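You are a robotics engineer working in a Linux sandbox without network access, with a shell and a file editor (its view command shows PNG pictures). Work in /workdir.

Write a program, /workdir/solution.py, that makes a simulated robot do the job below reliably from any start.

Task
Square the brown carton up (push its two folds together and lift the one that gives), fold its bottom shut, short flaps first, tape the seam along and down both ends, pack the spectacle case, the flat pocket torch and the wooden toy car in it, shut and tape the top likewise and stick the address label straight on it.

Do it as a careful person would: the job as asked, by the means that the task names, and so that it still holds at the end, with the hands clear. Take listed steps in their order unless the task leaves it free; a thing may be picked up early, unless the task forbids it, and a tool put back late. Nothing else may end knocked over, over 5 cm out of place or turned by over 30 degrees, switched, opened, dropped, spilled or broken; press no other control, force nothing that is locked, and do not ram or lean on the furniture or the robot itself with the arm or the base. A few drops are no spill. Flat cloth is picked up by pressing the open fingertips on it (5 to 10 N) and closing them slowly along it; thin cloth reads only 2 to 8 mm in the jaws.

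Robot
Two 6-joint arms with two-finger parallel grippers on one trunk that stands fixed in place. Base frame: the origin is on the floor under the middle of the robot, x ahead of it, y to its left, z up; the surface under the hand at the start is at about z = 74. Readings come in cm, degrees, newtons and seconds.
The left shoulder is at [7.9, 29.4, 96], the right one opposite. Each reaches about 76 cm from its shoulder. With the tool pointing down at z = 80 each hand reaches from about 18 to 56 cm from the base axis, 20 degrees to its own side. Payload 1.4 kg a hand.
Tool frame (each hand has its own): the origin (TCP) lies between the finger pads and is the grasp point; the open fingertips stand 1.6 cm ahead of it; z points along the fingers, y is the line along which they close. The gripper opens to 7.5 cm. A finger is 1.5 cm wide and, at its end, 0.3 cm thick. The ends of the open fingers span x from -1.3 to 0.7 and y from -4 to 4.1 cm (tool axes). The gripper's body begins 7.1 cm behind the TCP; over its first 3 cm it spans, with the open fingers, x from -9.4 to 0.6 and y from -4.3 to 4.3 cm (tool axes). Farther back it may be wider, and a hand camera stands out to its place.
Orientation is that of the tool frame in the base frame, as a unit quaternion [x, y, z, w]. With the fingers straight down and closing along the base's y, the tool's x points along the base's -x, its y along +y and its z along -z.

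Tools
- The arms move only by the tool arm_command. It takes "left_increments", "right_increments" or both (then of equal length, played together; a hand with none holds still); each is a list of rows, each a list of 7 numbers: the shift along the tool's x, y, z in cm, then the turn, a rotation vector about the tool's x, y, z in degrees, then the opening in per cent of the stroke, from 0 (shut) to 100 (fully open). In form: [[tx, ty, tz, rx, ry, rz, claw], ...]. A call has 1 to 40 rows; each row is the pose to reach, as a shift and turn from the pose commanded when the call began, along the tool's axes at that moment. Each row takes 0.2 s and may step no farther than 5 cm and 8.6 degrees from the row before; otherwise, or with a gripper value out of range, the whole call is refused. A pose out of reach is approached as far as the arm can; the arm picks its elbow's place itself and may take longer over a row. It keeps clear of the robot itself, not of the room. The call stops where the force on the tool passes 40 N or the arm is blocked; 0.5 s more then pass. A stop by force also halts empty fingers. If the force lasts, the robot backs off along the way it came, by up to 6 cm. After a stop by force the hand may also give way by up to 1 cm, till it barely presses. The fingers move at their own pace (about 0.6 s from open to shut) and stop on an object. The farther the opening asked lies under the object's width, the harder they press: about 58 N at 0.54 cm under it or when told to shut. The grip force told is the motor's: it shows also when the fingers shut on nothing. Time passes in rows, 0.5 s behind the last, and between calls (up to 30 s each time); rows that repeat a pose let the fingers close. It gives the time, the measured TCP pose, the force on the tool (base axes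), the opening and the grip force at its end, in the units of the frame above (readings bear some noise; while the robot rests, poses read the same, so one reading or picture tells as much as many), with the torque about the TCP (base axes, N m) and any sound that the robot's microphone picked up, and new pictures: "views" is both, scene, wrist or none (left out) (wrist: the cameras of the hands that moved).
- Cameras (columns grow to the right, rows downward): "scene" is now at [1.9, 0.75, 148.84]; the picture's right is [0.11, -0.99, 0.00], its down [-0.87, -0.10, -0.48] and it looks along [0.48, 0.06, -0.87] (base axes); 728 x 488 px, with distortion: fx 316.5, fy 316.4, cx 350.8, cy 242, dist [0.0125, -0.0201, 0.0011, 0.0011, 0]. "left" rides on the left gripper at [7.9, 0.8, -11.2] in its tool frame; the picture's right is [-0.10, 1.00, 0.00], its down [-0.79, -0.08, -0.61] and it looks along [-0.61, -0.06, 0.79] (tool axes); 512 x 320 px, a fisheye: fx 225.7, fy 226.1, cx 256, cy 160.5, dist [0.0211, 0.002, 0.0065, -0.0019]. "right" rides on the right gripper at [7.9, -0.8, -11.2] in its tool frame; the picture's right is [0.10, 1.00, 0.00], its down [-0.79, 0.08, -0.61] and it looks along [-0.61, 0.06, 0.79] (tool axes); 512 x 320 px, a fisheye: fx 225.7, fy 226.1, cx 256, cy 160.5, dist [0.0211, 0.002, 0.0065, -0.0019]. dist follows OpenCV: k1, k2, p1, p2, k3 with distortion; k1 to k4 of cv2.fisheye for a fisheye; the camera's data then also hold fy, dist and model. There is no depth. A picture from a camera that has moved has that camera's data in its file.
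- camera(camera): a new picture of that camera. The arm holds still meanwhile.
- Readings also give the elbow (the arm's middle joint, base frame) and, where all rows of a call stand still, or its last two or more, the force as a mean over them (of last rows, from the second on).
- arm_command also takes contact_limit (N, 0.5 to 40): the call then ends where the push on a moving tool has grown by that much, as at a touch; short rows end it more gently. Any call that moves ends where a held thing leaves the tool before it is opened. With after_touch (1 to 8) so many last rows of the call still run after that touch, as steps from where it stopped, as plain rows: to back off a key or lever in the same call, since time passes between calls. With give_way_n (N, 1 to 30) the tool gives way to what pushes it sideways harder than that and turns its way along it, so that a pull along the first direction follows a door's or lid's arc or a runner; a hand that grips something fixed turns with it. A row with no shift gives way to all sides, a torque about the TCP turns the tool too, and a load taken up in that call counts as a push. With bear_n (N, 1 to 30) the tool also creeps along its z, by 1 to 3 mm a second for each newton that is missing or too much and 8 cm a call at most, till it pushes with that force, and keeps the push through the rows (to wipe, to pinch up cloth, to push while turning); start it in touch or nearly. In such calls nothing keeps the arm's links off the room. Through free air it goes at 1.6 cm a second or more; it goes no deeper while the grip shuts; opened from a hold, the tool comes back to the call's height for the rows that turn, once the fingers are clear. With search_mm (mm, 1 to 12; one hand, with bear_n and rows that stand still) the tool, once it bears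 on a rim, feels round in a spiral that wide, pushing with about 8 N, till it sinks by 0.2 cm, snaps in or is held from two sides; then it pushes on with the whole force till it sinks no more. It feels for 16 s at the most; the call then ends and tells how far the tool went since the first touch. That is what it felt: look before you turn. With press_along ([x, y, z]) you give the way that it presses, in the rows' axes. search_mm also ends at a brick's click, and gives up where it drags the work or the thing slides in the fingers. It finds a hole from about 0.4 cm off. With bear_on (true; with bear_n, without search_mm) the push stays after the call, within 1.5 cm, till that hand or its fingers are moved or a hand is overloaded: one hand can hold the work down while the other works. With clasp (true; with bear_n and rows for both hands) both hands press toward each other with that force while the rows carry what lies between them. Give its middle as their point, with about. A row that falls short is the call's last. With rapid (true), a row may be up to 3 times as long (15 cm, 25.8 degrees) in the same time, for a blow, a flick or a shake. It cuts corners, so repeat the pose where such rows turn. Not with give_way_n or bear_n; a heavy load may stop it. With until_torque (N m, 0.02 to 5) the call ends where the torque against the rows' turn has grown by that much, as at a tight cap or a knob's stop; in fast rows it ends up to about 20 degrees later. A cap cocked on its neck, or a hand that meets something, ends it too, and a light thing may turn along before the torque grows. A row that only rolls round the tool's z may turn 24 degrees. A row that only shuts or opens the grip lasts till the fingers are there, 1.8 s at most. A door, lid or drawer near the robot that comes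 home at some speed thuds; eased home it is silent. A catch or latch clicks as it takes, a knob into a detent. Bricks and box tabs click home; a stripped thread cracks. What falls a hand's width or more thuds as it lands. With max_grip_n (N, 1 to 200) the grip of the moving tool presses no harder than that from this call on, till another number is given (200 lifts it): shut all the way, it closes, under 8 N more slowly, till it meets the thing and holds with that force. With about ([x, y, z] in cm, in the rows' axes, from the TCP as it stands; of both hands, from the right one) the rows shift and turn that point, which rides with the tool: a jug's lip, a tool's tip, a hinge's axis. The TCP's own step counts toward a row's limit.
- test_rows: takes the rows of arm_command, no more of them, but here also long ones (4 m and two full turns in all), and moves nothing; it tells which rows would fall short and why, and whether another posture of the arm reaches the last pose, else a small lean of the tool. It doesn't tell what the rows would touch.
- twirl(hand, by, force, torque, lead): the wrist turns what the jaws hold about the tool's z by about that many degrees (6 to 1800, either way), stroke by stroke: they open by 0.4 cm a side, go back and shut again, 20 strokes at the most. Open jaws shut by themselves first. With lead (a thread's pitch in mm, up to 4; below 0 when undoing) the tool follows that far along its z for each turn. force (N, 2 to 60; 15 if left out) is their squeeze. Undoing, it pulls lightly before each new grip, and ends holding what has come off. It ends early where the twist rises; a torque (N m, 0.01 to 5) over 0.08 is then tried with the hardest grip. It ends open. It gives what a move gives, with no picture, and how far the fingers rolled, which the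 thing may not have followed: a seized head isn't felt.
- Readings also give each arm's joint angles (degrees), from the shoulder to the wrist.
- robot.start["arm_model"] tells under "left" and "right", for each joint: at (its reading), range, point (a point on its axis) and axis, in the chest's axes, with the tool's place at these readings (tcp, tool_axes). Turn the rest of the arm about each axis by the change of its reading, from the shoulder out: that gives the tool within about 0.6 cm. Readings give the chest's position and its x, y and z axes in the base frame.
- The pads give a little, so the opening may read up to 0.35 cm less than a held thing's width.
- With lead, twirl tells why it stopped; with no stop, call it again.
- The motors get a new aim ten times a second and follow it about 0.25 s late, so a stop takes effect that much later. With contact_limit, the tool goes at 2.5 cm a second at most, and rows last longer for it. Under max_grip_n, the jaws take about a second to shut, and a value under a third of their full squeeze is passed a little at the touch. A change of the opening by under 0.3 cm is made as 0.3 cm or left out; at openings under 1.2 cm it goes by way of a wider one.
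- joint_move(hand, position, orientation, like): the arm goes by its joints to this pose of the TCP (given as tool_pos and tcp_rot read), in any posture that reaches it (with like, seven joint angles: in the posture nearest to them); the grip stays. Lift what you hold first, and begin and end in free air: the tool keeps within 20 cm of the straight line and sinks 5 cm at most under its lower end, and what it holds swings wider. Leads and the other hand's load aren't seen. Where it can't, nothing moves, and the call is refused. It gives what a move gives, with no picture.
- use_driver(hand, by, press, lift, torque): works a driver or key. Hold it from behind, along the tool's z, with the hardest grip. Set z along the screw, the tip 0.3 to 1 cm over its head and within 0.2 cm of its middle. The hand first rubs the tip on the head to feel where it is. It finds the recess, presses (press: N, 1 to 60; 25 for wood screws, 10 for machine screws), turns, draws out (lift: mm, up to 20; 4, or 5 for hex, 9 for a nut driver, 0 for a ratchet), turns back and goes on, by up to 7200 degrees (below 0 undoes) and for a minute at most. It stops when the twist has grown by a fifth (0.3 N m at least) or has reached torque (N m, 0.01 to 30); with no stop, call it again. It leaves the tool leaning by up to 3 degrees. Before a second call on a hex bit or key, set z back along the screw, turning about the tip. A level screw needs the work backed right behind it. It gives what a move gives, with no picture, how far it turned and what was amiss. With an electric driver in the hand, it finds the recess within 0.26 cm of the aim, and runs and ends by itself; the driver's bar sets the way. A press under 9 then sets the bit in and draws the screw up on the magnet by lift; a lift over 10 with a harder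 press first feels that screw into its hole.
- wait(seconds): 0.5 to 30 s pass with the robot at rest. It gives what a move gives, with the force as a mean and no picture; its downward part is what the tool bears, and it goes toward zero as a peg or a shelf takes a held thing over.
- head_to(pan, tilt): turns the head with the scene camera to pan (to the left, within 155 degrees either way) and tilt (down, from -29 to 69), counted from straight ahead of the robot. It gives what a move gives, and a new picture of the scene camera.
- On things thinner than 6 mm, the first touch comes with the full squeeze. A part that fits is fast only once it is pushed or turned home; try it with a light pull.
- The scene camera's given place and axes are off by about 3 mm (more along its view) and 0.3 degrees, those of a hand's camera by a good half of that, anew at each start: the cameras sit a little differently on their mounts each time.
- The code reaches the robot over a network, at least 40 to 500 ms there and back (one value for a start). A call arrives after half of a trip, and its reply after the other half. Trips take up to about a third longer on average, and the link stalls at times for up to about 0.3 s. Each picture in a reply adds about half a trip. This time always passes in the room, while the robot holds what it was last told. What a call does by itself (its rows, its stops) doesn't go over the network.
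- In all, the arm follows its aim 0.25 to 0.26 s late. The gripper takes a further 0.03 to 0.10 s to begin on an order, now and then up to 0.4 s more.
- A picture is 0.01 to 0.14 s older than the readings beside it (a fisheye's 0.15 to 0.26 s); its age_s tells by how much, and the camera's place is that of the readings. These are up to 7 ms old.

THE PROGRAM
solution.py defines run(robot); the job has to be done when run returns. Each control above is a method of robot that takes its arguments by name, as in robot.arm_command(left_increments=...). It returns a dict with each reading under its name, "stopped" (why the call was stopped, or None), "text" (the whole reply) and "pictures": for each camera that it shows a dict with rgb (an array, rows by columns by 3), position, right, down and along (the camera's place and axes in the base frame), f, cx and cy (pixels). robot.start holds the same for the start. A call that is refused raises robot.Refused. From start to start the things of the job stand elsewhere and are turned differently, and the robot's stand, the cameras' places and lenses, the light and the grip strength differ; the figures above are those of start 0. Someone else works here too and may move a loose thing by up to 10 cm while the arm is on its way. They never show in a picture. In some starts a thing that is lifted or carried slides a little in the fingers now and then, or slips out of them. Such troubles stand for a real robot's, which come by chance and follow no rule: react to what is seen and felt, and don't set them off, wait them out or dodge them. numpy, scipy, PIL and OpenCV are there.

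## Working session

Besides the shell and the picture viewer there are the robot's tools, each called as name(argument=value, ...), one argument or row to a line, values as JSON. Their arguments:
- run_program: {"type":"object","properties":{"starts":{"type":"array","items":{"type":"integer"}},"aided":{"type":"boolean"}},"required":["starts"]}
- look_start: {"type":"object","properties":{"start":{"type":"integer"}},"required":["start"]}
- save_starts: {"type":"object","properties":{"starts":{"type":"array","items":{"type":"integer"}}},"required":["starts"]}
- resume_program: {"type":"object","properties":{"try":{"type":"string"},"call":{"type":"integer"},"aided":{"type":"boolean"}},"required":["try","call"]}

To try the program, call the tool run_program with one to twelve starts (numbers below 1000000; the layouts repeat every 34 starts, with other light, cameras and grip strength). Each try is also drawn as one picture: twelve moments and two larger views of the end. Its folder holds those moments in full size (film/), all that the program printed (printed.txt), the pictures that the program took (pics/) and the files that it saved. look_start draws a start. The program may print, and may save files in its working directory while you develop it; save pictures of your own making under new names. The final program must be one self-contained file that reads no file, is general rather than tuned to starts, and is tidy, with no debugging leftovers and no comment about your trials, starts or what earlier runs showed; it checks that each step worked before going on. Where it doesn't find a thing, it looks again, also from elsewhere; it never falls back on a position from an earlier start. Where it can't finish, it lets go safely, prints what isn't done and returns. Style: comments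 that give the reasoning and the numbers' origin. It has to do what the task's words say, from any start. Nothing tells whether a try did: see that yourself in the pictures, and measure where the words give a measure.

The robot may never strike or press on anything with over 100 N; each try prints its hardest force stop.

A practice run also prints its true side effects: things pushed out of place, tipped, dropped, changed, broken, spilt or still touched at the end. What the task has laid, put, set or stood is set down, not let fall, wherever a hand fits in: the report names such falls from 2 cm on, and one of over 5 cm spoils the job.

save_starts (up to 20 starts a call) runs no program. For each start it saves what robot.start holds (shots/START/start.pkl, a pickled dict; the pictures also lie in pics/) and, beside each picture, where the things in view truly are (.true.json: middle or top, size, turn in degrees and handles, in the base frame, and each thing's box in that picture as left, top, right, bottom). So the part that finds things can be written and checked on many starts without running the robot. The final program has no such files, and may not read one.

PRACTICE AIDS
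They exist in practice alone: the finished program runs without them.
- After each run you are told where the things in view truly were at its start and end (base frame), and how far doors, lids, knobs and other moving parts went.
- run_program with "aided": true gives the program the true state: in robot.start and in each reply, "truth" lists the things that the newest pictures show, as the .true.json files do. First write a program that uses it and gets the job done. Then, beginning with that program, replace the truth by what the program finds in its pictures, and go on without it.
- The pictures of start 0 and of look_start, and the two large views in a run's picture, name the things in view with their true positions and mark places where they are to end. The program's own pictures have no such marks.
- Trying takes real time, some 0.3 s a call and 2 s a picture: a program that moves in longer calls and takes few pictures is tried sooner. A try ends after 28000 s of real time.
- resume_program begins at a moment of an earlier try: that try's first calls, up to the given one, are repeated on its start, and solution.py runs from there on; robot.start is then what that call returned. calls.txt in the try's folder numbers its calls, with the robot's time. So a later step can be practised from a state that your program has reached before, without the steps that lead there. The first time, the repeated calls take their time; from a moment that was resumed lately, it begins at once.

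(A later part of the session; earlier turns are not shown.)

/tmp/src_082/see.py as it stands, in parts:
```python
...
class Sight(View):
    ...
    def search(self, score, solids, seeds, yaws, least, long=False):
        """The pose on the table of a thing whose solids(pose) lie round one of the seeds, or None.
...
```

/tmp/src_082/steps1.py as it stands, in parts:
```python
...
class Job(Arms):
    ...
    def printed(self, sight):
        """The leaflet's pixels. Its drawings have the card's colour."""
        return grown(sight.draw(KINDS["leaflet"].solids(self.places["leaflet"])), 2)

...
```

```bash
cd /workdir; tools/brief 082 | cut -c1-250
```

```text
-- runs/082_start64
  !! margin 301 left -1.0 [-39.  66. -69.  40. -22.   1.] off_flap
#388 t793 r [24.7  4.8 81. ] e [ 0.  -0.1  4.1] 0 F [ 0. -0.  3.] w 7.49  right hand out of reach, approached as far as the arm can: row 1 (row 1: the arm would meet the robot's body; short 
#389 t794 r [24.7  4.8 81. ] e [-0.1 -0.3  1.5] 0 F [ 0. -0.  2.] w 7.49  right hand out of reach, approached as far as the arm can: row 1 (row 1: the arm would meet the robot's body; short 
#390 t795 r [24.6  4.8 81. ] e [-0.2 -0.3  1.4] 0 F [ 0. -1.  4.] w 7.49  right hand out of reach, approached as far as the arm can: row 1 (row 1: the arm would meet the robot's body; short 
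  !! margin 396 right -1.1 [ 57.  32.  13.  45.   0. 119.] take
  !! margin 397 right -1.6 [ 58.  32.  13.  45.   0. 120.] take
#397 t809 r [24.5  5.1 81.2] e [ 0.4 -0.6  0. ] 3 F [-0.  1. -0.] w 7.49  right hand out of reach, approached as far as the arm can: row 1 (row 1: joint 6 at its end (1 is at the shoulder); 
#399 t811 r [24.4  5.3 80.1] e [ 0.2 -0.2  3.3] 2 F [ 0. -0.  0.] w 7.49  right hand out of reach, approached as far as the arm can: row 2 (row 2: joint 6 at its end (1 is at the shoulder); 
#403 t816 r [24.4  5.5 81.4] e [ 0.2  0.  -0.1] 0 F [-0.  0. -1.] w 1.06 stopped in row 3 (right hand): the held thing left the tool; the commanded pose is now the stopped in row 3 (right ha
#412 t834 r [24.7  5.  80.9] e [ 0.  -0.   3.9] 1 F [-0.  1.  2.] w 7.49  right hand out of reach, approached as far as the arm can: row 1 (row 1: the arm would meet the robot's body; short 
#413 t835 r [24.7  5.  80.9] e [-0.1 -0.1  1.5] 0 F [1. 0. 3.] w 7.49  right hand out of reach, approached as far as the arm can: row 1 (row 1: the arm would meet the robot's body; short by 
#414 t836 r [24.7  5.  80.9] e [-0.1 -0.1  1.5] 0 F [ 1. -0.  3.] w 7.49  right hand out of reach, approached as far as the arm can: row 1 (row 1: the arm would meet the robot's body; short 
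#423 t855 r [24.5  5.4 81. ] e [-0.1 -0.3 -0.2] 1 F [ 1.  1. -2.] w 1.65 stopped in row 3 (right hand): the held thing left the tool; the commanded pose is now the stopped in row 3 (right ha
#432 t873 r [24.6  4.8 81. ] e [-0.1 -0.1  4.2] 1 F [1. 0. 4.] w 7.49  right hand out of reach, approached as far as the arm can: row 1 (row 1: the arm would meet the robot's body; short by 
#433 t874 r [24.6  4.8 81. ] e [-0.2 -0.2  1.5] 0 F [1. 0. 3.] w 7.49  right hand out of reach, approached as far as the arm can: row 1 (row 1: the arm would meet the robot's body; short by 
#434 t874 r [24.6  4.8 81. ] e [-0.2 -0.2  1.5] 0 F [1. 0. 3.] w 7.49  right hand out of reach, approached as far as the arm can: row 1 (row 1: the arm would meet the robot's body; short by 
   label -0.7 0.6 -1.9 0.53 0.0 true yaw 0 tilt 1 z[84.4, 85.9]
   label -0.9 0.6 -0.1 0.5 0.0 true yaw -1 tilt 0 z[84.5, 84.5]
The carton is packed, taped and labelled.
   gapes 0.07 0.07 | ends 261:4/0/0 264:6/0/1 650:4/0/1 | wall misses
-- runs/082_start65
  plan -0.6 reach the carton's folds ((28, 40, 0, 3), (36, 0, 0, 3)) l own@0=0.3 r own@5=1.4
  plan -0.2 hold the short flaps (0, 10, 3) r mate@1=0.0
   label -0.3 -0.0 0.9 0.57 0.0 true yaw 0 tilt 2 z[84.5, 85.9]
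   label -0.5 0.1 0.3 0.55 0.0 true yaw 0 tilt 0 z[84.5, 84.5]
The carton is packed, taped and labelled.
   gapes 0.07 0.08 | ends 262:4/0/0 265:6/0/1 343:4/0/1 422:4/0/0 425:6/0/1 737:4/0/1 | wall misses 303
-- runs/082_start66
   carton not seen
Trouble: lost sight of the carton
   at #105  ['form_carton:2875', 'set_square:2012', 'see_again:1742']
  plan -0.1 stand the carton up (35, 2, -70, 6.2) l reach@0=0.8
#334 t703 l [ 30.4 -30.6  90.8] e [-0.5  1.1  0.3] 3 F [-2.  5.  2.] w 7.5  left hand out of reach, approached as far as the arm can: row 1 (row 1: the arm would meet the other arm; short by
#335 t704 l [ 30.4 -30.6  90.8] e [-0.5  1.1  0.3] 3 F [-1.  5.  2.] w 7.5  left hand out of reach, approached as far as the arm can: row 1 (row 1: the arm would meet the other arm; short by
#336 t705 l [ 30.4 -30.6  90.8] e [-0.5  1.   0.3] 3 F [-0.  4.  2.] w 7.5  left hand out of reach, approached as far as the arm can: row 1 (row 1: the arm would meet the other arm; short by
Trouble: the left arm does not get through
   at #336  ['turn_over:2591', 'stand_up:1847', 'grasp_flap:1771', 'arrive:1765', 'travel:686']
#337 t720 l [  7.7  53.8 103.2] e [-1.7 -0.  -0.7] 1 F [-0.  2.  0.] w 7.5  the left wrist leant on something, up to 14 N
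#346 t744 l [ 29.6 -30.5  91.6] e [-0.1 -0.3  1.1] 1 F [-0.  6.  2.] w 7.5  the left wrist leant on something, up to 6 N
  plan -2.1 stand the carton up (35, 1, -70, 6.2) l reach@0=-0.3
  !! margin 348 left -1.6 [-85.  87. -76.  11.  58.  38.] arrive
#348 t746 l [ 29.2 -31.   91.3] e [2.2 2.8 0.8] 4 F [-0. -3.  2.] w 7.47 stopped in row 2 (left hand): the arm was blocked (hand on the other arm); the commanded p left hand out of reach, ap
Trouble: a move was stopped in row 2 (left hand): the arm was blocked (hand on the other arm); the commanded pose is now the measured one
   at #348  ['turn_over:2591', 'stand_up:1847', 'grasp_flap:1771', 'arrive:1765', 'travel:681']
#349 t767 l [  8.5  53.8 103.8] e [-0.9  0.  -0.1] 0 F [ 1. -1. -0.] w 7.5  the right upper arm leant on something, up to 7 N | hardest press of base, trunk or arm so far: 37 N
  plan -19.3 stand the carton up (5, 7, -75, 6.2) l reach@0=-4.7
Trouble: found no way to stand the carton up
   at #351  ['turn_over:2591', 'stand_up:1846']
#353 t772 r [ 34.7 -74.2  81.4] e [-0.2  0.2  0.3] 0 F [ 1. -1.  0.] w 7.5  hardest press of base, trunk or arm so far: 37 N
#355 t773 r [ 33.5 -75.   80.9] e [-0.1  0.2  0.1] 0 F [-0.  2.  1.] w 7.5  hardest press of base, trunk or arm so far: 37 N
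#356 t775 r [ 33.4 -75.   76.6] e [-0.2  0.2  0.1] 0 F [-1.  2.  2.] w 7.5  hardest press of base, trunk or arm so far: 37 N
#357 t776 r [ 33.4 -75.1  76.5] e [-0.2  0.1  0. ] 1 F [-0.  4.  0.] w 2.19  hardest press of base, trunk or arm so far: 37 N
#358 t778 r [ 32.6 -75.1  80.9] e [-0.9  0.2 -1.1] 3 F [ 1. -0. -5.] w 2.19  hardest press of base, trunk or arm so far: 37 N
#359 t780 r [ 52.4 -64.6  80.4] e [-1.   0.1 -0.7] 3 F [-5.  4. -3.] w 2.19  hardest press of base, trunk or arm so far: 37 N
#360 t782 r [ 52.8 -64.8  77.6] e [-0.6 -0.1 -0.2] 2 F [-3.  3. -1.] w 2.19  hardest press of base, trunk or arm so far: 37 N
#361 t783 r [ 53.4 -64.8  76.7] e [-0.5 -0.2 -0. ] 2 F [-1.  0. -2.] w 2.19  hardest press of base, trunk or arm so far: 37 N
#362 t784 r [ 53.6 -64.5  76.9] e [-0.3  0.1  0.2] 0 F [-1.  0. -1.] w 7.5  hardest press of base, trunk or arm so far: 37 N
#363 t786 r [ 53.7 -64.6  82.2] e [-0.2  0.  -0. ] 0 F [ 1. -2. -1.] w 7.5  hardest press of base, trunk or arm so far: 37 N
#364 t789 r [  9.2 -53.6 104. ] e [-0.2  0.2  0.1] 1 F [ 0. -0.  1.] w 7.5  hardest press of base, trunk or arm so far: 37 N
Not done: turn the carton over; pack the goods; fold the top shut; tape the top; stick the label on
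   gapes 0.09 | ends 301:4/0/1 | wall misses 263 266
-- runs/082_start67
  !! margin 66 left -1.7 [-34.  79. -76.  67. -14. -24.] leave_folds
  !! margin 68 left -1.4 [-31.  76. -74.  67. -13. -23.] park
#68 t140 l [51.2  0.4 81.2] e [ 41.8 -53.4 -22.6] 91 F [-4.  1. -2.] w 0.0 stopped in row 4 (left hand): the force on the tool passed its limit at 40 N (the readings stopped in row 4 (left h
Trouble: a move was stopped in row 4 (left hand): the force on the tool passed its limit at 40 N (the readings are from after the stop); the commanded pose is now the measured one
   at #68  ['form_carton:2872', 'square_up:1735', 'has_opened:1710', 'search:1124', 'park:1081', 'travel:681']
  plan -0.4 reach the carton's folds ((20, 50, 0, 0), (36, 0, 0, 0)) l reach@7=1.3 r own@4=1.6
  plan -0.4 reach the carton's folds ((20, 50, 0, 0), (36, 0, 0, 0)) l reach@7=1.3 r tape gun@1=2.0
  plan -0.5 hold the short flaps (8, 20, 2) r mate@1=0.1
  plan -1.1 stand the carton up (35, 1, -55, 6.2) l own@0=-0.1
#386 t911 l [ 26.4 -31.7  91.4] e [0.3 0.4 0.8] 5 F [0. 5. 1.] w 7.48  left hand out of reach, approached as far as the arm can: row 36 (row 36: the arm would meet the other arm; short by 0.
  !! margin 399 left -5.2 [-41.  70. -76.  45. -25.   4.] off_flap
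#399 t936 l [ 51.  -18.8  94.7] e [-0.2 -0.2 -2. ] 1 F [-2.  1. -0.] w 3.47  left hand out of reach, approached as far as the arm can: row 3 (row 3: the arm is stretched; short by 1.8 cm and
   label 0.2 1.2 0.9 0.61 0.0 true yaw 1 tilt 1 z[84.5, 86.0]
   label -0.0 -0.2 2.0 0.59 0.0 true yaw 0 tilt 3 z[84.5, 86.2]
   label 0.0 0.7 1.2 0.6 0.0 true yaw 0 tilt 0 z[84.5, 84.5]
The carton is packed, taped and labelled.
   gapes 0.11 0.16 | ends 341:4/0/1 688:4/0/1 | wall misses
-- runs/082_start68
  plan -0.8 hold the short flaps (8, 10, 3) r work10/ball36@3=-0.5
#259 t522 r [ 28.    1.6 110.6] e [ 0.2 -1.4 -0.1] 4 F [ -1. -10.  -2.] w 2.18  the left forearm leant on something, up to 8 N
#260 t523 r [ 28.2   2.  110.6] e [ 0.4 -2.1 -0.2] 5 F [  1. -15.  -3.] w 2.18  the left forearm leant on something, up to 12 N
#261 t524 r [ 28.3   2.5 110.5] e [ 0.5 -2.6 -0.3] 7 F [ -2. -20.  -3.] w 2.18  the left forearm leant on something, up to 17 N
#262 t525 r [ 28.3   2.6 110.5] e [ 0.7 -3.4 -0.3] 8 F [ -3. -25.  -4.] w 2.18  the left forearm leant on something, up to 22 N
#263 t526 r [ 28.3   2.6 110.5] e [ 1.2 -4.  -0.3] 8 F [ -3. -25.  -3.] w 2.18  right hand out of reach, approached as far as the arm can: row 2 (row 2: the arm would meet the other arm; sho
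   taping: the roller does not get to the carton's edge
#264 t527 r [ 28.3   2.6 110.5] e [  0.   0. -10.] 0 F [ -3. -24.  -3.] w 2.18  right hand out of reach, approached as far as the arm can: row 1 (row 1: the arm would meet the other arm; sho
#265 t529 l [45.5 -8.8 99. ] e [0.4 0.3 0.1] 1 F [-4.  3. -1.] w 0.0  the left forearm leant on something, up to 21 N
#266 t531 r [ 29.1   3.7 111.8] e [-4.6 69.8 30.7] 114 F [-5. -5. -1.] w 2.18 stopped in row 5 (right hand): the force on the tool passed its limit at 48 N (the reading the left forearm lean
Trouble: a move was stopped in row 5 (right hand): the force on the tool passed its limit at 48 N (the readings are from after the stop); the commanded pose is now the measured one
   at #266  ['tape_seam:2483', 'tape_once:2476', 'set_down:1279', 'travel:681']
#267 t532 r [ 29.4   4.1 115. ] e [0.3 0.4 0.2] 3 F [ 0. -2. -6.] w 2.18  the left forearm leant on something, up to 10 N | hardest press of base, trunk or arm so far: 38 N
#268 t538 l [  8.9  54.  103.8] e [-0.5  0.2 -0. ] 2 F [0. 1. 1.] w 0.0  hardest press of base, trunk or arm so far: 38 N
#270 t550 r [ 32.7 -65.3  79.6] e [-1.1  0.8 -1.6] 2 F [ 0. -0. -3.] w 2.18  hardest press of base, trunk or arm so far: 38 N
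#271 t551 r [ 34.1 -65.5  77.4] e [ 0.4  0.6 -0.4] 5 F [-1. -1.  2.] w 2.18  hardest press of base, trunk or arm so far: 38 N
#272 t552 r [ 34.2 -66.2  76.7] e [ 0.8  0.6 -0.3] 6 F [-3.  1.  2.] w 2.18  hardest press of base, trunk or arm so far: 38 N
#273 t554 r [ 33.8 -64.4  77. ] e [0.4 2.4 0. ] 8 F [-3.  2. 11.] w 7.45  hardest press of base, trunk or arm so far: 38 N
#274 t555 r [ 33.2 -65.8  81.4] e [-0.2  1.  -1. ] 4 F [-0.  1. -1.] w 7.5  hardest press of base, trunk or arm so far: 38 N
#275 t558 r [  8.6 -52.8 102.2] e [-0.8  1.  -1.7] 4 F [ 1. -1.  2.] w 7.5  hardest press of base, trunk or arm so far: 38 N
#276 t559 r [  9.4 -53.7 103.9] e [ 0.   0.1 -0. ] 0 F [ 0.  0. -0.] w 7.5  hardest press of base, trunk or arm so far: 38 N
  plan -1.2 move the tape gun (0, 10, -26, 1, -9, 0) r carton@0=0.2
#279 t566 r [ 61.3 -32.5  81.5] e [0.1 0.3 0.2] 1 F [-4.  0.  1.] w 7.5  hardest press of base, trunk or arm so far: 38 N
#281 t571 r [  9.3 -53.9 103.9] e [-0.  -0.1  0. ] 1 F [ 1. -2.  1.] w 7.5  hardest press of base, trunk or arm so far: 38 N
  plan -2.4 move the tape gun (0, 10, -26, 1, -9, 0) r carton@1=-1.0
#283 t577 r [ 60.6 -31.   81.5] e [-0.   0.5  0.3] 1 F [-4. -0. -1.] w 7.5  hardest press of base, trunk or arm so far: 38 N
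#285 t578 r [ 60.6 -31.4  81.2] e [-0.   0.6  0.2] 0 F [-4.  1. -0.] w 7.5  hardest press of base, trunk or arm so far: 38 N
#286 t580 r [ 60.5 -31.6  76.8] e [-0.2  0.5  0.2] 0 F [1. 1. 0.] w 7.5  hardest press of base, trunk or arm so far: 38 N
#287 t582 r [ 60.4 -31.5  76.8] e [-0.3  0.5  0.2] 0 F [0. 0. 0.] w 0.0  hardest press of base, trunk or arm so far: 38 N
#288 t583 r [ 60.5 -31.6  76.6] e [-0.2  0.5  0.1] 0 F [ 1.  0. -0.] w 7.5  hardest press of base, trunk or arm so far: 38 N
#289 t584 r [ 60.6 -31.5  82. ] e [-0.1  0.5 -0.1] 0 F [-1.  0. -0.] w 7.5  hardest press of base, trunk or arm so far: 38 N
  plan -2.4 move the tape gun (0, 10, -26, 1, -9, 0) r carton@1=-1.0
#290 t586 r [ 60.4 -31.1  81. ] e [-0.3  0.4 -0.2] 1 F [-3. -0.  0.] w 7.5  hardest press of base, trunk or arm so far: 38 N
#292 t591 r [  9.5 -53.6 103.8] e [ 0.2  0.2 -0. ] 1 F [ 1. -2.  1.] w 7.5  hardest press of base, trunk or arm so far: 38 N
  plan -2.5 move the tape gun (0, -10, -21, -1, 0, 0) r carton@0=-2.2
#294 t597 r [ 60.6 -22.2  84.6] e [2.3 3.6 3.5] 16 F [ -7. -11.  33.] w 7.5  hardest press of base, trunk or arm so far: 38 N
#295 t599 r [ 57.  -16.6  77. ] e [-1.3  9.2 -4.2] 55 F [-17. -11.  34.] w 7.37 stopped in row 3 (right hand): the force on the tool passed its limit at 185 N (the readin hardest press of ba
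Trouble: a move was stopped in row 3 (right hand): the force on the tool passed its limit at 185 N (the readings are from after the stop); the commanded pose is now the measured one
   at #295  ['tape_seam:2483', 'tape_once:2458', 'ready_gun:1439', 'move_gun:1411', 'take_gun:1386', 'take:1241', 'travel:681']
#296 t600 r [ 54.6 -17.7  74. ] e [ 0.3  3.5 -8.4] 6 F [26. -9. -5.] w 7.5 stopped in row 4 (right hand): the arm was blocked; the commanded pose is now the measured hardest press of base, t
#297 t603 r [ 55.2 -20.   76.4] e [ 2.7  2.2 -3. ] 4 F [-4.  1. -1.] w 7.5 stopped in row 7 (right hand): the arm was blocked; the commanded pose is now the measured hardest press of base, t
#298 t604 r [ 54.8 -20.   76.2] e [ 2.2  4.4 -5.6] 1 F [-5.  1. -3.] w 7.5 stopped in row 2 (right hand): the arm was blocked; the commanded pose is now the measured right hand out of reach,
#299 t606 r [ 55.1 -20.   76.6] e [ 2.7  4.4 -5. ] 1 F [-3.  1. -1.] w 7.5 stopped in row 2 (right hand): the arm was blocked; the commanded pose is now the measured right hand out of reach,
#300 t607 r [ 55.1 -20.1  76.6] e [ 45.8  33.7 -27.3] 55 F [-3.  0. -1.] w 7.5  right hand out of reach, approached as far as the arm can: row 1 (row 1: joint 4 at its end (1 is at the shoul
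#301 t613 r [  9.6 -54.  103. ] e [ 0.2 -0.2 -0.8] 1 F [-0.  2. -1.] w 7.5 stopped in row 21 (right hand): the arm was blocked; the commanded pose is now the measure hardest press of base, t
Trouble: a move was stopped in row 21 (right hand): the arm was blocked; the commanded pose is now the measured one
   at #301  ['free_hands:2902', 'park:1081', 'travel:681']
#303 t616 r [ 34.8 -65.5  81.5] e [ 0.  -0.3  0.4] 1 F [-1.  3.  0.] w 7.5  hardest press of base, trunk or arm so far: 38 N
< truncated lines 131-262 >
... 0.9 77. ] e [0.  0.  0.3] 0 F [-1.  0.  1.] w 0.0  left hand out of reach, approached as far as the arm can: row 1 (row 1: the arm would meet the robot's body; short by 0.3 
#36 t80 l [29.3  0.9 77. ] e [-0.   0.   0.6] 0 F [-1. -0.  1.] w 0.0  left hand out of reach, approached as far as the arm can: row 1 (row 1: the arm would meet the robot's body; short by 0
#38 t82 l [29.3  0.9 77. ] e [0.  0.  0.6] 0 F [-1.  1.  1.] w 0.0  left hand out of reach, approached as far as the arm can: row 1 (row 1: the arm would meet the robot's body; short by 0.3 
  plan -0.1 move the wooden toy car () left [46. 27.]
  plan -1.8 slide the carton ((15, 10, 0, 0), (15, 0, 0, 0)) l label@5=-0.7 r own@5=1.7
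#97 t198 l [28.3  3.2 76.4] e [-0.1 -0.2  0.8] 1 F [-1.  1.  1.] w 0.0  left hand out of reach, approached as far as the arm can: row 1 (row 1: the arm would meet the robot's body; short by 
#97 t198 r [ 41.7 -39.2  76.1] e [-0.1 -0.   0.1] 0 F [ 0. -1.  0.] w 0.0  left hand out of reach, approached as far as the arm can: row 1 (row 1: the arm would meet the robot's body; short 
#99 t200 l [28.3  3.2 76.4] e [0.  0.  0.6] 0 F [-1.  0.  1.] w 0.0  left hand out of reach, approached as far as the arm can: row 1 (row 1: the arm would meet the robot's body; short by 0.4
#99 t200 r [ 41.7 -39.2  75.4] e [-0.1  0.   0.1] 0 F [-2.  1.  1.] w 0.0  left hand out of reach, approached as far as the arm can: row 1 (row 1: the arm would meet the robot's body; short 
#100 t201 l [28.3  3.2 76.4] e [0.  0.  0.3] 0 F [-0.  1.  1.] w 0.0  left hand out of reach, approached as far as the arm can: row 1 (row 1: the arm would meet the robot's body; short by 0.
#100 t201 r [ 41.7 -39.2  75.3] e [-0.1 -0.   0.2] 0 F [ 1. -0.  4.] w 0.0  left hand out of reach, approached as far as the arm can: row 1 (row 1: the arm would meet the robot's body; short
#101 t202 l [28.3  3.2 76.4] e [0.  0.  0.3] 0 F [0. 1. 1.] w 0.0  left hand out of reach, approached as far as the arm can: row 1 (row 1: the arm would meet the robot's body; short by 0.3 c
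#101 t202 r [ 41.7 -39.2  75.2] e [-0.1  0.   0.5] 0 F [-1. -0.  7.] w 0.0  left hand out of reach, approached as far as the arm can: row 1 (row 1: the arm would meet the robot's body; short
#102 t203 l [28.3  3.2 76.4] e [0.  0.  0.3] 0 F [0. 1. 0.] w 0.0  left hand out of reach, approached as far as the arm can: row 1 (row 1: the arm would meet the robot's body; short by 0.3 c
#102 t203 r [ 41.7 -39.2  75.1] e [-0.1 -0.   0.7] 0 F [ 3. -1. 13.] w 0.0  left hand out of reach, approached as far as the arm can: row 1 (row 1: the arm would meet the robot's body; short
#103 t204 l [28.3  3.2 76.4] e [0.  0.  0.3] 0 F [0. 2. 0.] w 0.0  left hand out of reach, approached as far as the arm can: row 1 (row 1: the arm would meet the robot's body; short by 0.3 c
#105 t206 l [28.3  3.2 76.4] e [0.  0.  0.6] 0 F [-1.  1.  1.] w 0.0  left hand out of reach, approached as far as the arm can: row 1 (row 1: the arm would meet the robot's body; short by 0.
#107 t208 l [28.4  3.2 76.4] e [0.  0.  0.6] 0 F [-0.  0. -0.] w 0.0  left hand out of reach, approached as far as the arm can: row 1 (row 1: the arm would meet the robot's body; short by 0.
  plan -1.9 reach the carton's folds ((28, 40, 0, 0), (20, 0, 0, 0)) l label@7=0.5 r own@1=-0.4
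  plan -1.1 stand the carton up (35, 6, -65, 6.2) l own@0=0.6
  plan -0.6 hold the short flaps (16, 10, 2) r work10/ball36@3=-0.1
Trouble: the tape does not cover the seam
   at #625  ['tape_seam:2488']
Trouble: the tape does not cover the seam
   at #939  ['tape_seam:2488']
#1075 t2288 r [ 17.2   1.5 106.9] e [ 0.4  0.3 -0.1] 6 F [-0.  1. -4.] w 2.19  right hand out of reach, approached as far as the arm can: row 4 (row 4: the arm would meet the robot's body; s
#1076 t2289 r [ 17.2   1.5 106.9] e [-2.   3.3 -0.1] 11 F [-0. -0. -4.] w 2.19  right hand out of reach, approached as far as the arm can: row 2 (row 2: the arm would meet the robot's body; 
#1077 t2290 r [ 17.2   1.5 106.9] e [-0.2  1.7 -0.6] 14 F [ 0.  0. -3.] w 2.19  right hand out of reach, approached as far as the arm can: row 1 (row 1: the arm would meet the robot's body; 
#1078 t2291 r [ 17.2   1.5 106.9] e [-0.1  1.5  3.1] 13 F [-1. -0. -4.] w 2.19  right hand out of reach, approached as far as the arm can: row 1 (row 1: the arm would meet the robot's body; 
#1079 t2292 r [ 17.2   1.5 106.9] e [ 0.5  0.1 -0.4] 6 F [-0.  1. -4.] w 2.19  right hand out of reach, approached as far as the arm can: row 1 (row 1: the arm would meet the robot's body; s
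#1080 t2293 r [ 17.2   1.4 106.9] e [-0.5  2.3 -0.8] 17 F [ 2. -1. -5.] w 2.19  right hand out of reach, approached as far as the arm can: row 1 (row 1: the arm would meet the robot's body; 
#1081 t2294 r [ 17.2   1.4 107. ] e [-0.5  2.   3. ] 16 F [ 2. -2. -4.] w 2.19  right hand out of reach, approached as far as the arm can: row 1 (row 1: the arm would meet the robot's body; 
#1082 t2296 r [ 17.2   1.4 107. ] e [ 0.2 -0.1 -0.3] 5 F [ 1. -1. -4.] w 2.19  right hand out of reach, approached as far as the arm can: row 1 (row 1: the arm would meet the robot's body; s
#1083 t2296 r [ 17.2   1.4 107. ] e [-0.3  2.5 -0.8] 17 F [ 0. -2. -5.] w 2.19  right hand out of reach, approached as far as the arm can: row 1 (row 1: the arm would meet the robot's body; 
#1084 t2298 r [ 17.2   1.4 107. ] e [0.2 2.7 2.9] 16 F [ 1. -1. -5.] w 2.19  right hand out of reach, approached as far as the arm can: row 1 (row 1: the arm would meet the robot's body; sho
#1085 t2299 r [ 17.2   1.4 107. ] e [ 1.1  0.7 -0.3] 5 F [-0. -0. -4.] w 2.19  right hand out of reach, approached as far as the arm can: row 1 (row 1: the arm would meet the robot's body; s
#1086 t2300 r [ 17.2   1.4 107. ] e [-0.5  2.4 -0.8] 17 F [ 0. -1. -4.] w 2.19  right hand out of reach, approached as far as the arm can: row 1 (row 1: the arm would meet the robot's body; 
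#1087 t2301 r [ 17.2   1.4 107. ] e [-1.   1.6  3.1] 16 F [ 0. -2. -4.] w 2.19  right hand out of reach, approached as far as the arm can: row 1 (row 1: the arm would meet the robot's body; 
Trouble: the tape does not cover the seam
   at #1267  ['tape_seam:2488']
Not done: tape the bottom; turn the carton over; pack the goods; fold the top shut; tape the top; stick the label on
   gapes 0.09 | ends 388:4/0/1 458:4/0/1 539:4/0/1 609:4/0/1 692:4/0/1 773:4/0/1 843:4/0/1 923:4/0/1 1006:4/0/1 1078:4/0/0 1081:6/0/0 1084:6/-0.9/0 1087:6/0.9/0 1157:4/0/1 1252:4/0/1 | wall misses 500 1199 1202 1205 1208 1211
-- runs/082_start90
#79 t153 l [ 34.7 -15.6  77. ] e [-0.3  5.6 -4.5] 17 F [ 1. -0. -0.] w 0.0 stopped in row 7 (left hand): the force on the tool passed its limit at 40 N (the readings stopped in row 7 (left h
#79 t153 r [ 36.5 -54.6  78.8] e [ 1.3 -6.5 -4. ] 19 F [ 1. -1.  1.] w 0.0 stopped in row 7 (left hand): the force on the tool passed its limit at 40 N (the readings stopped in row 7 (left h
#564 t1196 l [ 41.2 -13.7  88.3] e [ 0.  -0.4  2.4] 5 F [-1. -0. -2.] w 1.55 stopped in row 2 (right hand): the force on the tool passed its limit at 40 N (the reading stopped in row 2 (righ
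#564 t1196 r [ 50.1 -24.7  87.8] e [ 0.3 -0.4  0.9] 1 F [ 1. -0.  3.] w 0.0 stopped in row 2 (right hand): the force on the tool passed its limit at 40 N (the reading stopped in row 2 (right
Trouble: a move was stopped in row 2 (right hand): the force on the tool passed its limit at 40 N (the readings are from after the stop); the commanded pose is now the measured one
   at #564  ['shut_end:2297', 'shut_far_flap:2271', 'finish_long_flap:2192']
  !! margin 565 left -11.8 [ -54.   50.   44. -100.   -4.   79.] back_off
#565 t1197 l [ 41.2 -13.8  88.3] e [ 2.9 -4.6 -1. ] 0 F [ 1. -1. -1.] w 1.55  left hand out of reach, approached as far as the arm can: row 1 (row 1: joint 4 at its end (1 is at the shoulder
  !! margin 566 left -11.8 [ -54.   50.   44. -100.   -4.   79.] back_off
#566 t1198 l [ 41.2 -13.8  88.3] e [ 2.9 -4.6 -1. ] 0 F [ 1. -0. -1.] w 1.55  left hand out of reach, approached as far as the arm can: row 1 (row 1: joint 4 at its end (1 is at the shoulder
  !! margin 567 left -11.8 [ -54.   50.   44. -100.   -4.   79.] back_off
#567 t1199 l [ 41.2 -13.8  88.3] e [ 2.9 -4.6 -1. ] 0 F [ 0. -1. -1.] w 1.55  left hand out of reach, approached as far as the arm can: row 1 (row 1: joint 4 at its end (1 is at the shoulder
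  !! margin 568 left -11.8 [ -54.   50.   44. -100.   -4.   79.] back_off
#568 t1200 l [ 41.2 -13.8  88.3] e [ 2.9 -4.6 -1. ] 0 F [ 1.  0. -1.] w 1.55  left hand out of reach, approached as far as the arm can: row 1 (row 1: joint 4 at its end (1 is at the shoulder
  plan -10.6 press the long flaps (55,) l own@1=-2.6
   taping: found no way to press the long flaps
  plan -11.0 press the long flaps (55,) l own@1=-2.7
   taping: found no way to press the long flaps
  !! margin 682 right -3.8 [-56.  71. -76.  92.  17. 105.] tape_once
  !! margin 683 left -5.0 [ 82.  -1. -12.  93.  -0.   0.] tape_once
#683 t1438 l [  9.   53.7 107.3] e [-0.1  0.1 -2.1] 0 F [ 0. -1. -1.] w 2.23  left hand out of reach, approached as far as the arm can: row 4 (row 4: joint 4 at its end (1 is at the shoulder
  plan -10.7 press the long flaps (55,) l own@1=-2.6
   taping: found no way to press the long flaps
  !! margin 698 right -3.7 [-56.  71. -76.  92.  18. 105.] tape_once
  !! margin 699 left -5.3 [ 82.  -1. -12.  93.   0.  -0.] tape_once
#699 t1461 l [  9.4  53.6 107.1] e [ 0.1  0.2 -2.2] 0 F [ 0. -2. -1.] w 2.23  left hand out of reach, approached as far as the arm can: row 4 (row 4: joint 4 at its end (1 is at the shoulder
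  plan -10.9 press the long flaps (55,) l own@1=-2.6
   taping: found no way to press the long flaps
  !! margin 714 right -6.6 [-56.  71. -76.  92.  17. 103.] tape_once
#714 t1484 r [ 43.5 -70.6  87.5] e [-0.2 -0.5 -3.6] 2 F [ 2. -1. -6.] w 2.18  right hand out of reach, approached as far as the arm can: row 5 (row 5: joint 4 at its end (1 is at the shoulde
  !! margin 715 left -5.5 [ 82.  -1. -12.  94.   0.  -0.] tape_once
#715 t1485 l [  9.4  53.6 107.1] e [ 0.   0.2 -2.3] 0 F [-0. -2. -2.] w 2.23  left hand out of reach, approached as far as the arm can: row 4 (row 4: joint 4 at its end (1 is at the shoulder
Trouble: the tape does not cover the seam
   at #723  ['tape_seam:2488']
  plan -10.9 press the long flaps (55,) l own@1=-2.6
   taping: found no way to press the long flaps
  !! margin 736 right -5.3 [-56.  71. -76.  90.  17. 105.] tape_once
#736 t1512 r [ 43.7 -70.7  88.1] e [-0.2 -0.5 -2.7] 2 F [-0.  1. -4.] w 2.18  right hand out of reach, approached as far as the arm can: row 5 (row 5: joint 4 at its end (1 is at the shoulde
  !! margin 737 left -5.5 [ 82.  -1. -12.  94.   0.   0.] tape_once
#737 t1514 l [  9.3  53.5 107.1] e [ 0.   0.2 -2.2] 0 F [-1. -1. -2.] w 2.23  left hand out of reach, approached as far as the arm can: row 4 (row 4: joint 4 at its end (1 is at the shoulder
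  plan -11.0 press the long flaps (55,) l own@1=-2.7
   taping: found no way to press the long flaps
  !! margin 753 right -8.4 [-56.  71. -76.  91.  17. 104.] tape_once
#753 t1536 r [ 43.8 -70.4  85.8] e [-0.3 -0.2 -5.2] 1 F [-1.  2. -3.] w 2.18  right hand out of reach, approached as far as the arm can: row 4 (row 4: the arm can't take that pose from this 
  !! margin 754 left -5.8 [ 82.  -1. -12.  94.  -0.   0.] tape_once
#754 t1538 l [  9.1  53.6 107.1] e [-0.1  0.1 -2.4] 0 F [-0. -2. -2.] w 2.23  left hand out of reach, approached as far as the arm can: row 4 (row 4: joint 4 at its end (1 is at the shoulder
  plan -10.9 press the long flaps (55,) l own@1=-2.6
   taping: found no way to press the long flaps
  !! margin 770 right -10.7 [-55.  71. -76.  91.  17. 105.] tape_once
#770 t1561 r [ 44.4 -70.4  84.2] e [-0.4  0.1 -7.2] 1 F [ 1. -2. -4.] w 2.18  right hand out of reach, approached as far as the arm can: row 3 (row 3: joint 4 at its end (1 is at the shoulde
  !! margin 771 left -5.5 [ 82.  -1. -12.  93.   0.   0.] tape_once
#771 t1562 l [  9.4  53.5 107.1] e [ 0.   0.1 -2.3] 0 F [ 0. -1. -1.] w 2.23  left hand out of reach, approached as far as the arm can: row 4 (row 4: joint 4 at its end (1 is at the shoulder
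  plan -10.9 press the long flaps (55,) l own@1=-2.6
   taping: found no way to press the long flaps
  !! margin 802 left -5.3 [ 82.  -1. -12.  93.   0.   0.] tape_once
#802 t1607 l [  9.4  53.6 107. ] e [ 0.1  0.2 -2.2] 0 F [-0. -1. -1.] w 2.23  left hand out of reach, approached as far as the arm can: row 4 (row 4: joint 4 at its end (1 is at the shoulder
Trouble: the tape does not cover the seam
   at #810  ['tape_seam:2488']
  plan -10.9 press the long flaps (55,) l own@1=-2.6
   taping: found no way to press the long flaps
  !! margin 821 right -1.4 [-55.  69. -73.  89.  17. 105.] tape_once
  !! margin 822 left -5.5 [ 82.  -1. -12.  94.  -0.   0.] tape_once
#822 t1634 l [  9.3  53.6 107. ] e [ 0.   0.2 -2.3] 0 F [ 1. -1. -1.] w 2.23  left hand out of reach, approached as far as the arm can: row 4 (row 4: joint 4 at its end (1 is at the shoulder
  plan -10.9 press the long flaps (55,) l own@1=-2.6
   taping: found no way to press the long flaps
  !! margin 837 right -5.4 [-55.  71. -76.  91.  18. 104.] tape_once
#837 t1657 r [ 44.5 -69.9  88.1] e [-0.  -0.8 -2.8] 3 F [-0. -1. -5.] w 2.18  right hand out of reach, approached as far as the arm can: row 5 (row 5: joint 4 at its end (1 is at the shoulde
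  !! margin 838 left -5.6 [ 82.  -1. -12.  94.  -0.   0.] tape_once
#838 t1658 l [  9.2  53.6 107. ] e [ 0.1  0.1 -2.4] 0 F [ 0. -2. -1.] w 2.23  left hand out of reach, approached as far as the arm can: row 4 (row 4: joint 4 at its end (1 is at the shoulder
  plan -10.9 press the long flaps (55,) l own@1=-2.6
   taping: found no way to press the long flaps
  !! margin 854 right -5.0 [-55.  71. -76.  91.  17. 105.] tape_once
#854 t1682 r [ 44.3 -70.2  88.6] e [-0.1 -0.8 -2.3] 3 F [-2.  0. -4.] w 2.18  right hand out of reach, approached as far as the arm can: row 6 (row 6: joint 4 at its end (1 is at the shoulde
  !! margin 855 left -5.5 [ 82.  -1. -12.  94.  -0.   0.] tape_once
#855 t1683 l [  9.2  53.5 107. ] e [ 0.   0.2 -2.3] 0 F [ 1. -2. -2.] w 2.23  left hand out of reach, approached as far as the arm can: row 4 (row 4: joint 4 at its end (1 is at the shoulder
  plan -10.9 press the long flaps (55,) l own@1=-2.6
   taping: found no way to press the long flaps
  !! margin 871 right -7.2 [-54.  71. -76.  91.  17. 105.] tape_once
#871 t1706 r [ 44.4 -69.3  87.1] e [-0.5 -0.  -3.9] 2 F [ 1. -2. -5.] w 2.18  right hand out of reach, approached as far as the arm can: row 5 (row 5: the arm can't take that pose from this 
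  !! margin 872 left -5.4 [ 82.  -1. -12.  93.  -0.   0.] tape_once
#872 t1708 l [  9.4  53.5 106.9] e [ 0.   0.1 -2.4] 0 F [ 0. -0. -2.] w 2.23  left hand out of reach, approached as far as the arm can: row 4 (row 4: joint 4 at its end (1 is at the shoulder
Trouble: the tape does not cover the seam
   at #880  ['tape_seam:2488']
Not done: tape the top; stick the label on
   gapes 0.08 | ends 334:4/0/1 | wall misses
```

```bash
cd /workdir && cat > tools/b2 <<'E'
#!/usr/bin/env python3
# tools/b2 RUN [starts]: only troubles, compactly
import sys,glob,re
for d in sorted(glob.glob(f'/workdir/runs/{sys.argv[1]}_start*'),key=lambda d:int(d.split('start')[1])):
    n=d.split('start')[1]
    if sys.argv[2:] and n not in sys.argv[2:]: continue
    L=open(d+'/printed.txt').read().split('\n'); out=[]; last=''
    for i,l in enumerate(L):
        m=re.match(r'(?:== \S+ |  !! margin |)#?(\d+) ',l.replace('  !! margin ','#')) 
        if m: last=m.group(1)
        if l.startswith('Trouble'): out.append(re.sub(r'[;(].*|a move was ','',l[9:])[:60]+' '+re.sub(r":\d+|['\[\] ]",'',L[i+1].replace('   at ','')).replace(',','>')[:90])
        elif l.startswith('   taping:'): out.append(f'#{last} '+l.strip()[:60])
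        elif l.startswith(('Not done','The carton is','Traceback')): out.append(l[:60])
        elif 'leant on' in l: out.append('#'+last+' '+re.search(r'the \w+ [\w ]+? leant on[^|]*',l).group(0).replace('leant on something, up to','leant')[:50].strip())
        elif l.startswith('  plan') and float(l.split()[1])<-1: out.append(f'#{last}'+l[:100])
    ded=[]
    for o in out:
        k=re.sub(r'[-\d.]+','',o)
        if ded and ded[-1][0]==k: ded[-1][2]+=1
        else: ded.append([k,o,1])
    print(f'-- {n} (L{int(n)%34})')
    for k,o,c in (ded if len(ded)<12 else ded[:9]+ded[-2:]): print('  ',o,f'x{c}' if c>1 else '')
E
chmod +x tools/b2; tools/b2 082 68 70 71 74 75 77 80
```

```text
-- 68 (L0)
   #259 the left forearm leant 8 N x4
   #263 taping: the roller does not get to the carton's edge 
   #265 the left forearm leant 21 N 
   #266 the reading the left forearm leant 39 N 
   stopped in row 5  #266tape_seam>tape_once>set_down>travel 
   #267 the left forearm leant 10 N 
   #278  plan -1.2 move the tape gun (0, 10, -26, 1, -9, 0) r carton@0=0.2 x4
   stopped in row 3  #295tape_seam>tape_once>ready_gun>move_gun>take_gun>take>travel 
   stopped in row 21  #301free_hands>park>travel 
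   Not done: tape the bottom; turn the carton over; pack the go 
-- 70 (L2)
   #203  plan -11.0 take a long flap by its end (9.0, 90) l mate@0=-2.7 
   found no way to take a long flap by its end #209shut_end>shut_near_flap>pinch_long_flap 
   #212  plan -11.4 take a long flap by its end (9.0, 90) l mate@0=-2.8 
   found no way to take a long flap by its end #212shut_end>shut_near_flap>pinch_long_flap 
   #214  plan -11.1 take a long flap by its end (9.0, 90) l mate@0=-2.8 
   found no way to take a long flap by its end #214shut_end>shut_near_flap>pinch_long_flap 
   cannot find the tape gun #231return_gun>search 
   cannot find the tape gun #236take_stock>search x2
   Not done: fold the bottom shut; tape the bottom; turn the ca 
-- 71 (L3)
   found no place to turn the carton over #275turn_over>lay_over>choose_lying_place>choose_lying_place x3
   #279  plan -5.1 move the tape gun (0, 0, -21, -1, 0, 0) r carton@1=-4.9 
   found no way to move the tape gun #280return_gun>move_gun>take_gun>take>noted>plan 
   #282  plan -5.5 move the tape gun (0, 20, -21, -1, -18, 0) r carton@1=-4.4 
   found no way to move the tape gun #283return_gun>move_gun>take_gun>take>noted>plan 
   #285  plan -5.4 move the tape gun (0, 0, -21, -1, 0, 0) r carton@1=-5.2 
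   found no way to move the tape gun #286return_gun>move_gun>take_gun>take>noted>plan 
   Not done: turn the carton over; pack the goods; fold the top 
-- 74 (L6)
   #70  plan -1.3 stand the carton up (25, 6, -75, 7) l own@0=0.1 
   #272  plan -3.0 move the tape gun (0, 30, -26, -1, -28, 0) r carton@1=-0.5 x4
   found no way to move the tape gun #295tape_seam>tape_once>ready_gun>move_gun>take_gun>take>noted>plan 
   #297  plan -2.5 move the tape gun (0, 30, -26, -1, -18, 0) r carton@1=-0.5 x2
   stopped in row 14  #304tape_seam>tape_once>ready_gun>move_gun>take_gun>take>travel 
   #308  plan -3.7 move the tape gun (0, 30, -26, -1, -28, 0) r carton@0=-1.2 
   found no way to move the tape gun #314tape_seam>tape_once>ready_gun>move_gun>take_gun>take>noted>plan 
   #308  plan -1.2 move the tape gun (1, 40, -26, -1, 0, 0) r carton@0=-0.2 x6
   found no way to move the tape gun #342return_gun>move_gun>take_gun>take>noted>plan 
   found no way to move the tape gun #352return_gun>move_gun>take_gun>take>noted>plan 
   Not done: tape the bottom; turn the carton over; pack the go 
-- 75 (L7)
   The carton is packed, taped and labelled. 
-- 77 (L9)
   #3  plan -1.1 reach the carton's folds ((28, 40, 0, 0), (28, 0, 0, 0)) l label@7=-0.5 r tape gun@1=2.8 x2
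   #87  plan -1.6 stand the carton up (35, 5, -55, 6.2) l own@0=0.0 
   #155  plan -1.4 take a long flap by its end (9.0, 90) l own@4=-0.4 
   cannot get hold of a flap #199shut_end>shut_far_flap>pinch_long_flap>grasp_flap 
   #207  plan -4.1 press a short flap (-8, 12) r work6/ball34@4=-3.7 
   found no way to press a short flap #207shut_end>iron_short_flap 
   #209  plan -4.1 press a short flap (-8, 12) r work6/ball34@4=-3.7 
   found no way to press a short flap #209shut_end>iron_short_flap 
   Not done: fold the bottom shut; tape the bottom; turn the ca 
-- 80 (L12)
   #3  plan -1.8 reach the carton's folds ((28, 10, 0, 0), (20, 0, 0, 0)) l label@7=-1.6 r own@5=1.4 
   #38  plan -1.8 slide the carton ((15, 10, 0, 0), (15, 0, 0, 0)) l label@5=-0.7 r own@5=1.7 
   #128  plan -1.9 reach the carton's folds ((28, 40, 0, 0), (20, 0, 0, 0)) l label@7=0.5 r own@1=-0.4 
   #185  plan -1.1 stand the carton up (35, 6, -65, 6.2) l own@0=0.6 
   the tape does not cover the seam #625tape_seam x3
   Not done: tape the bottom; turn the carton over; pack the go 
```

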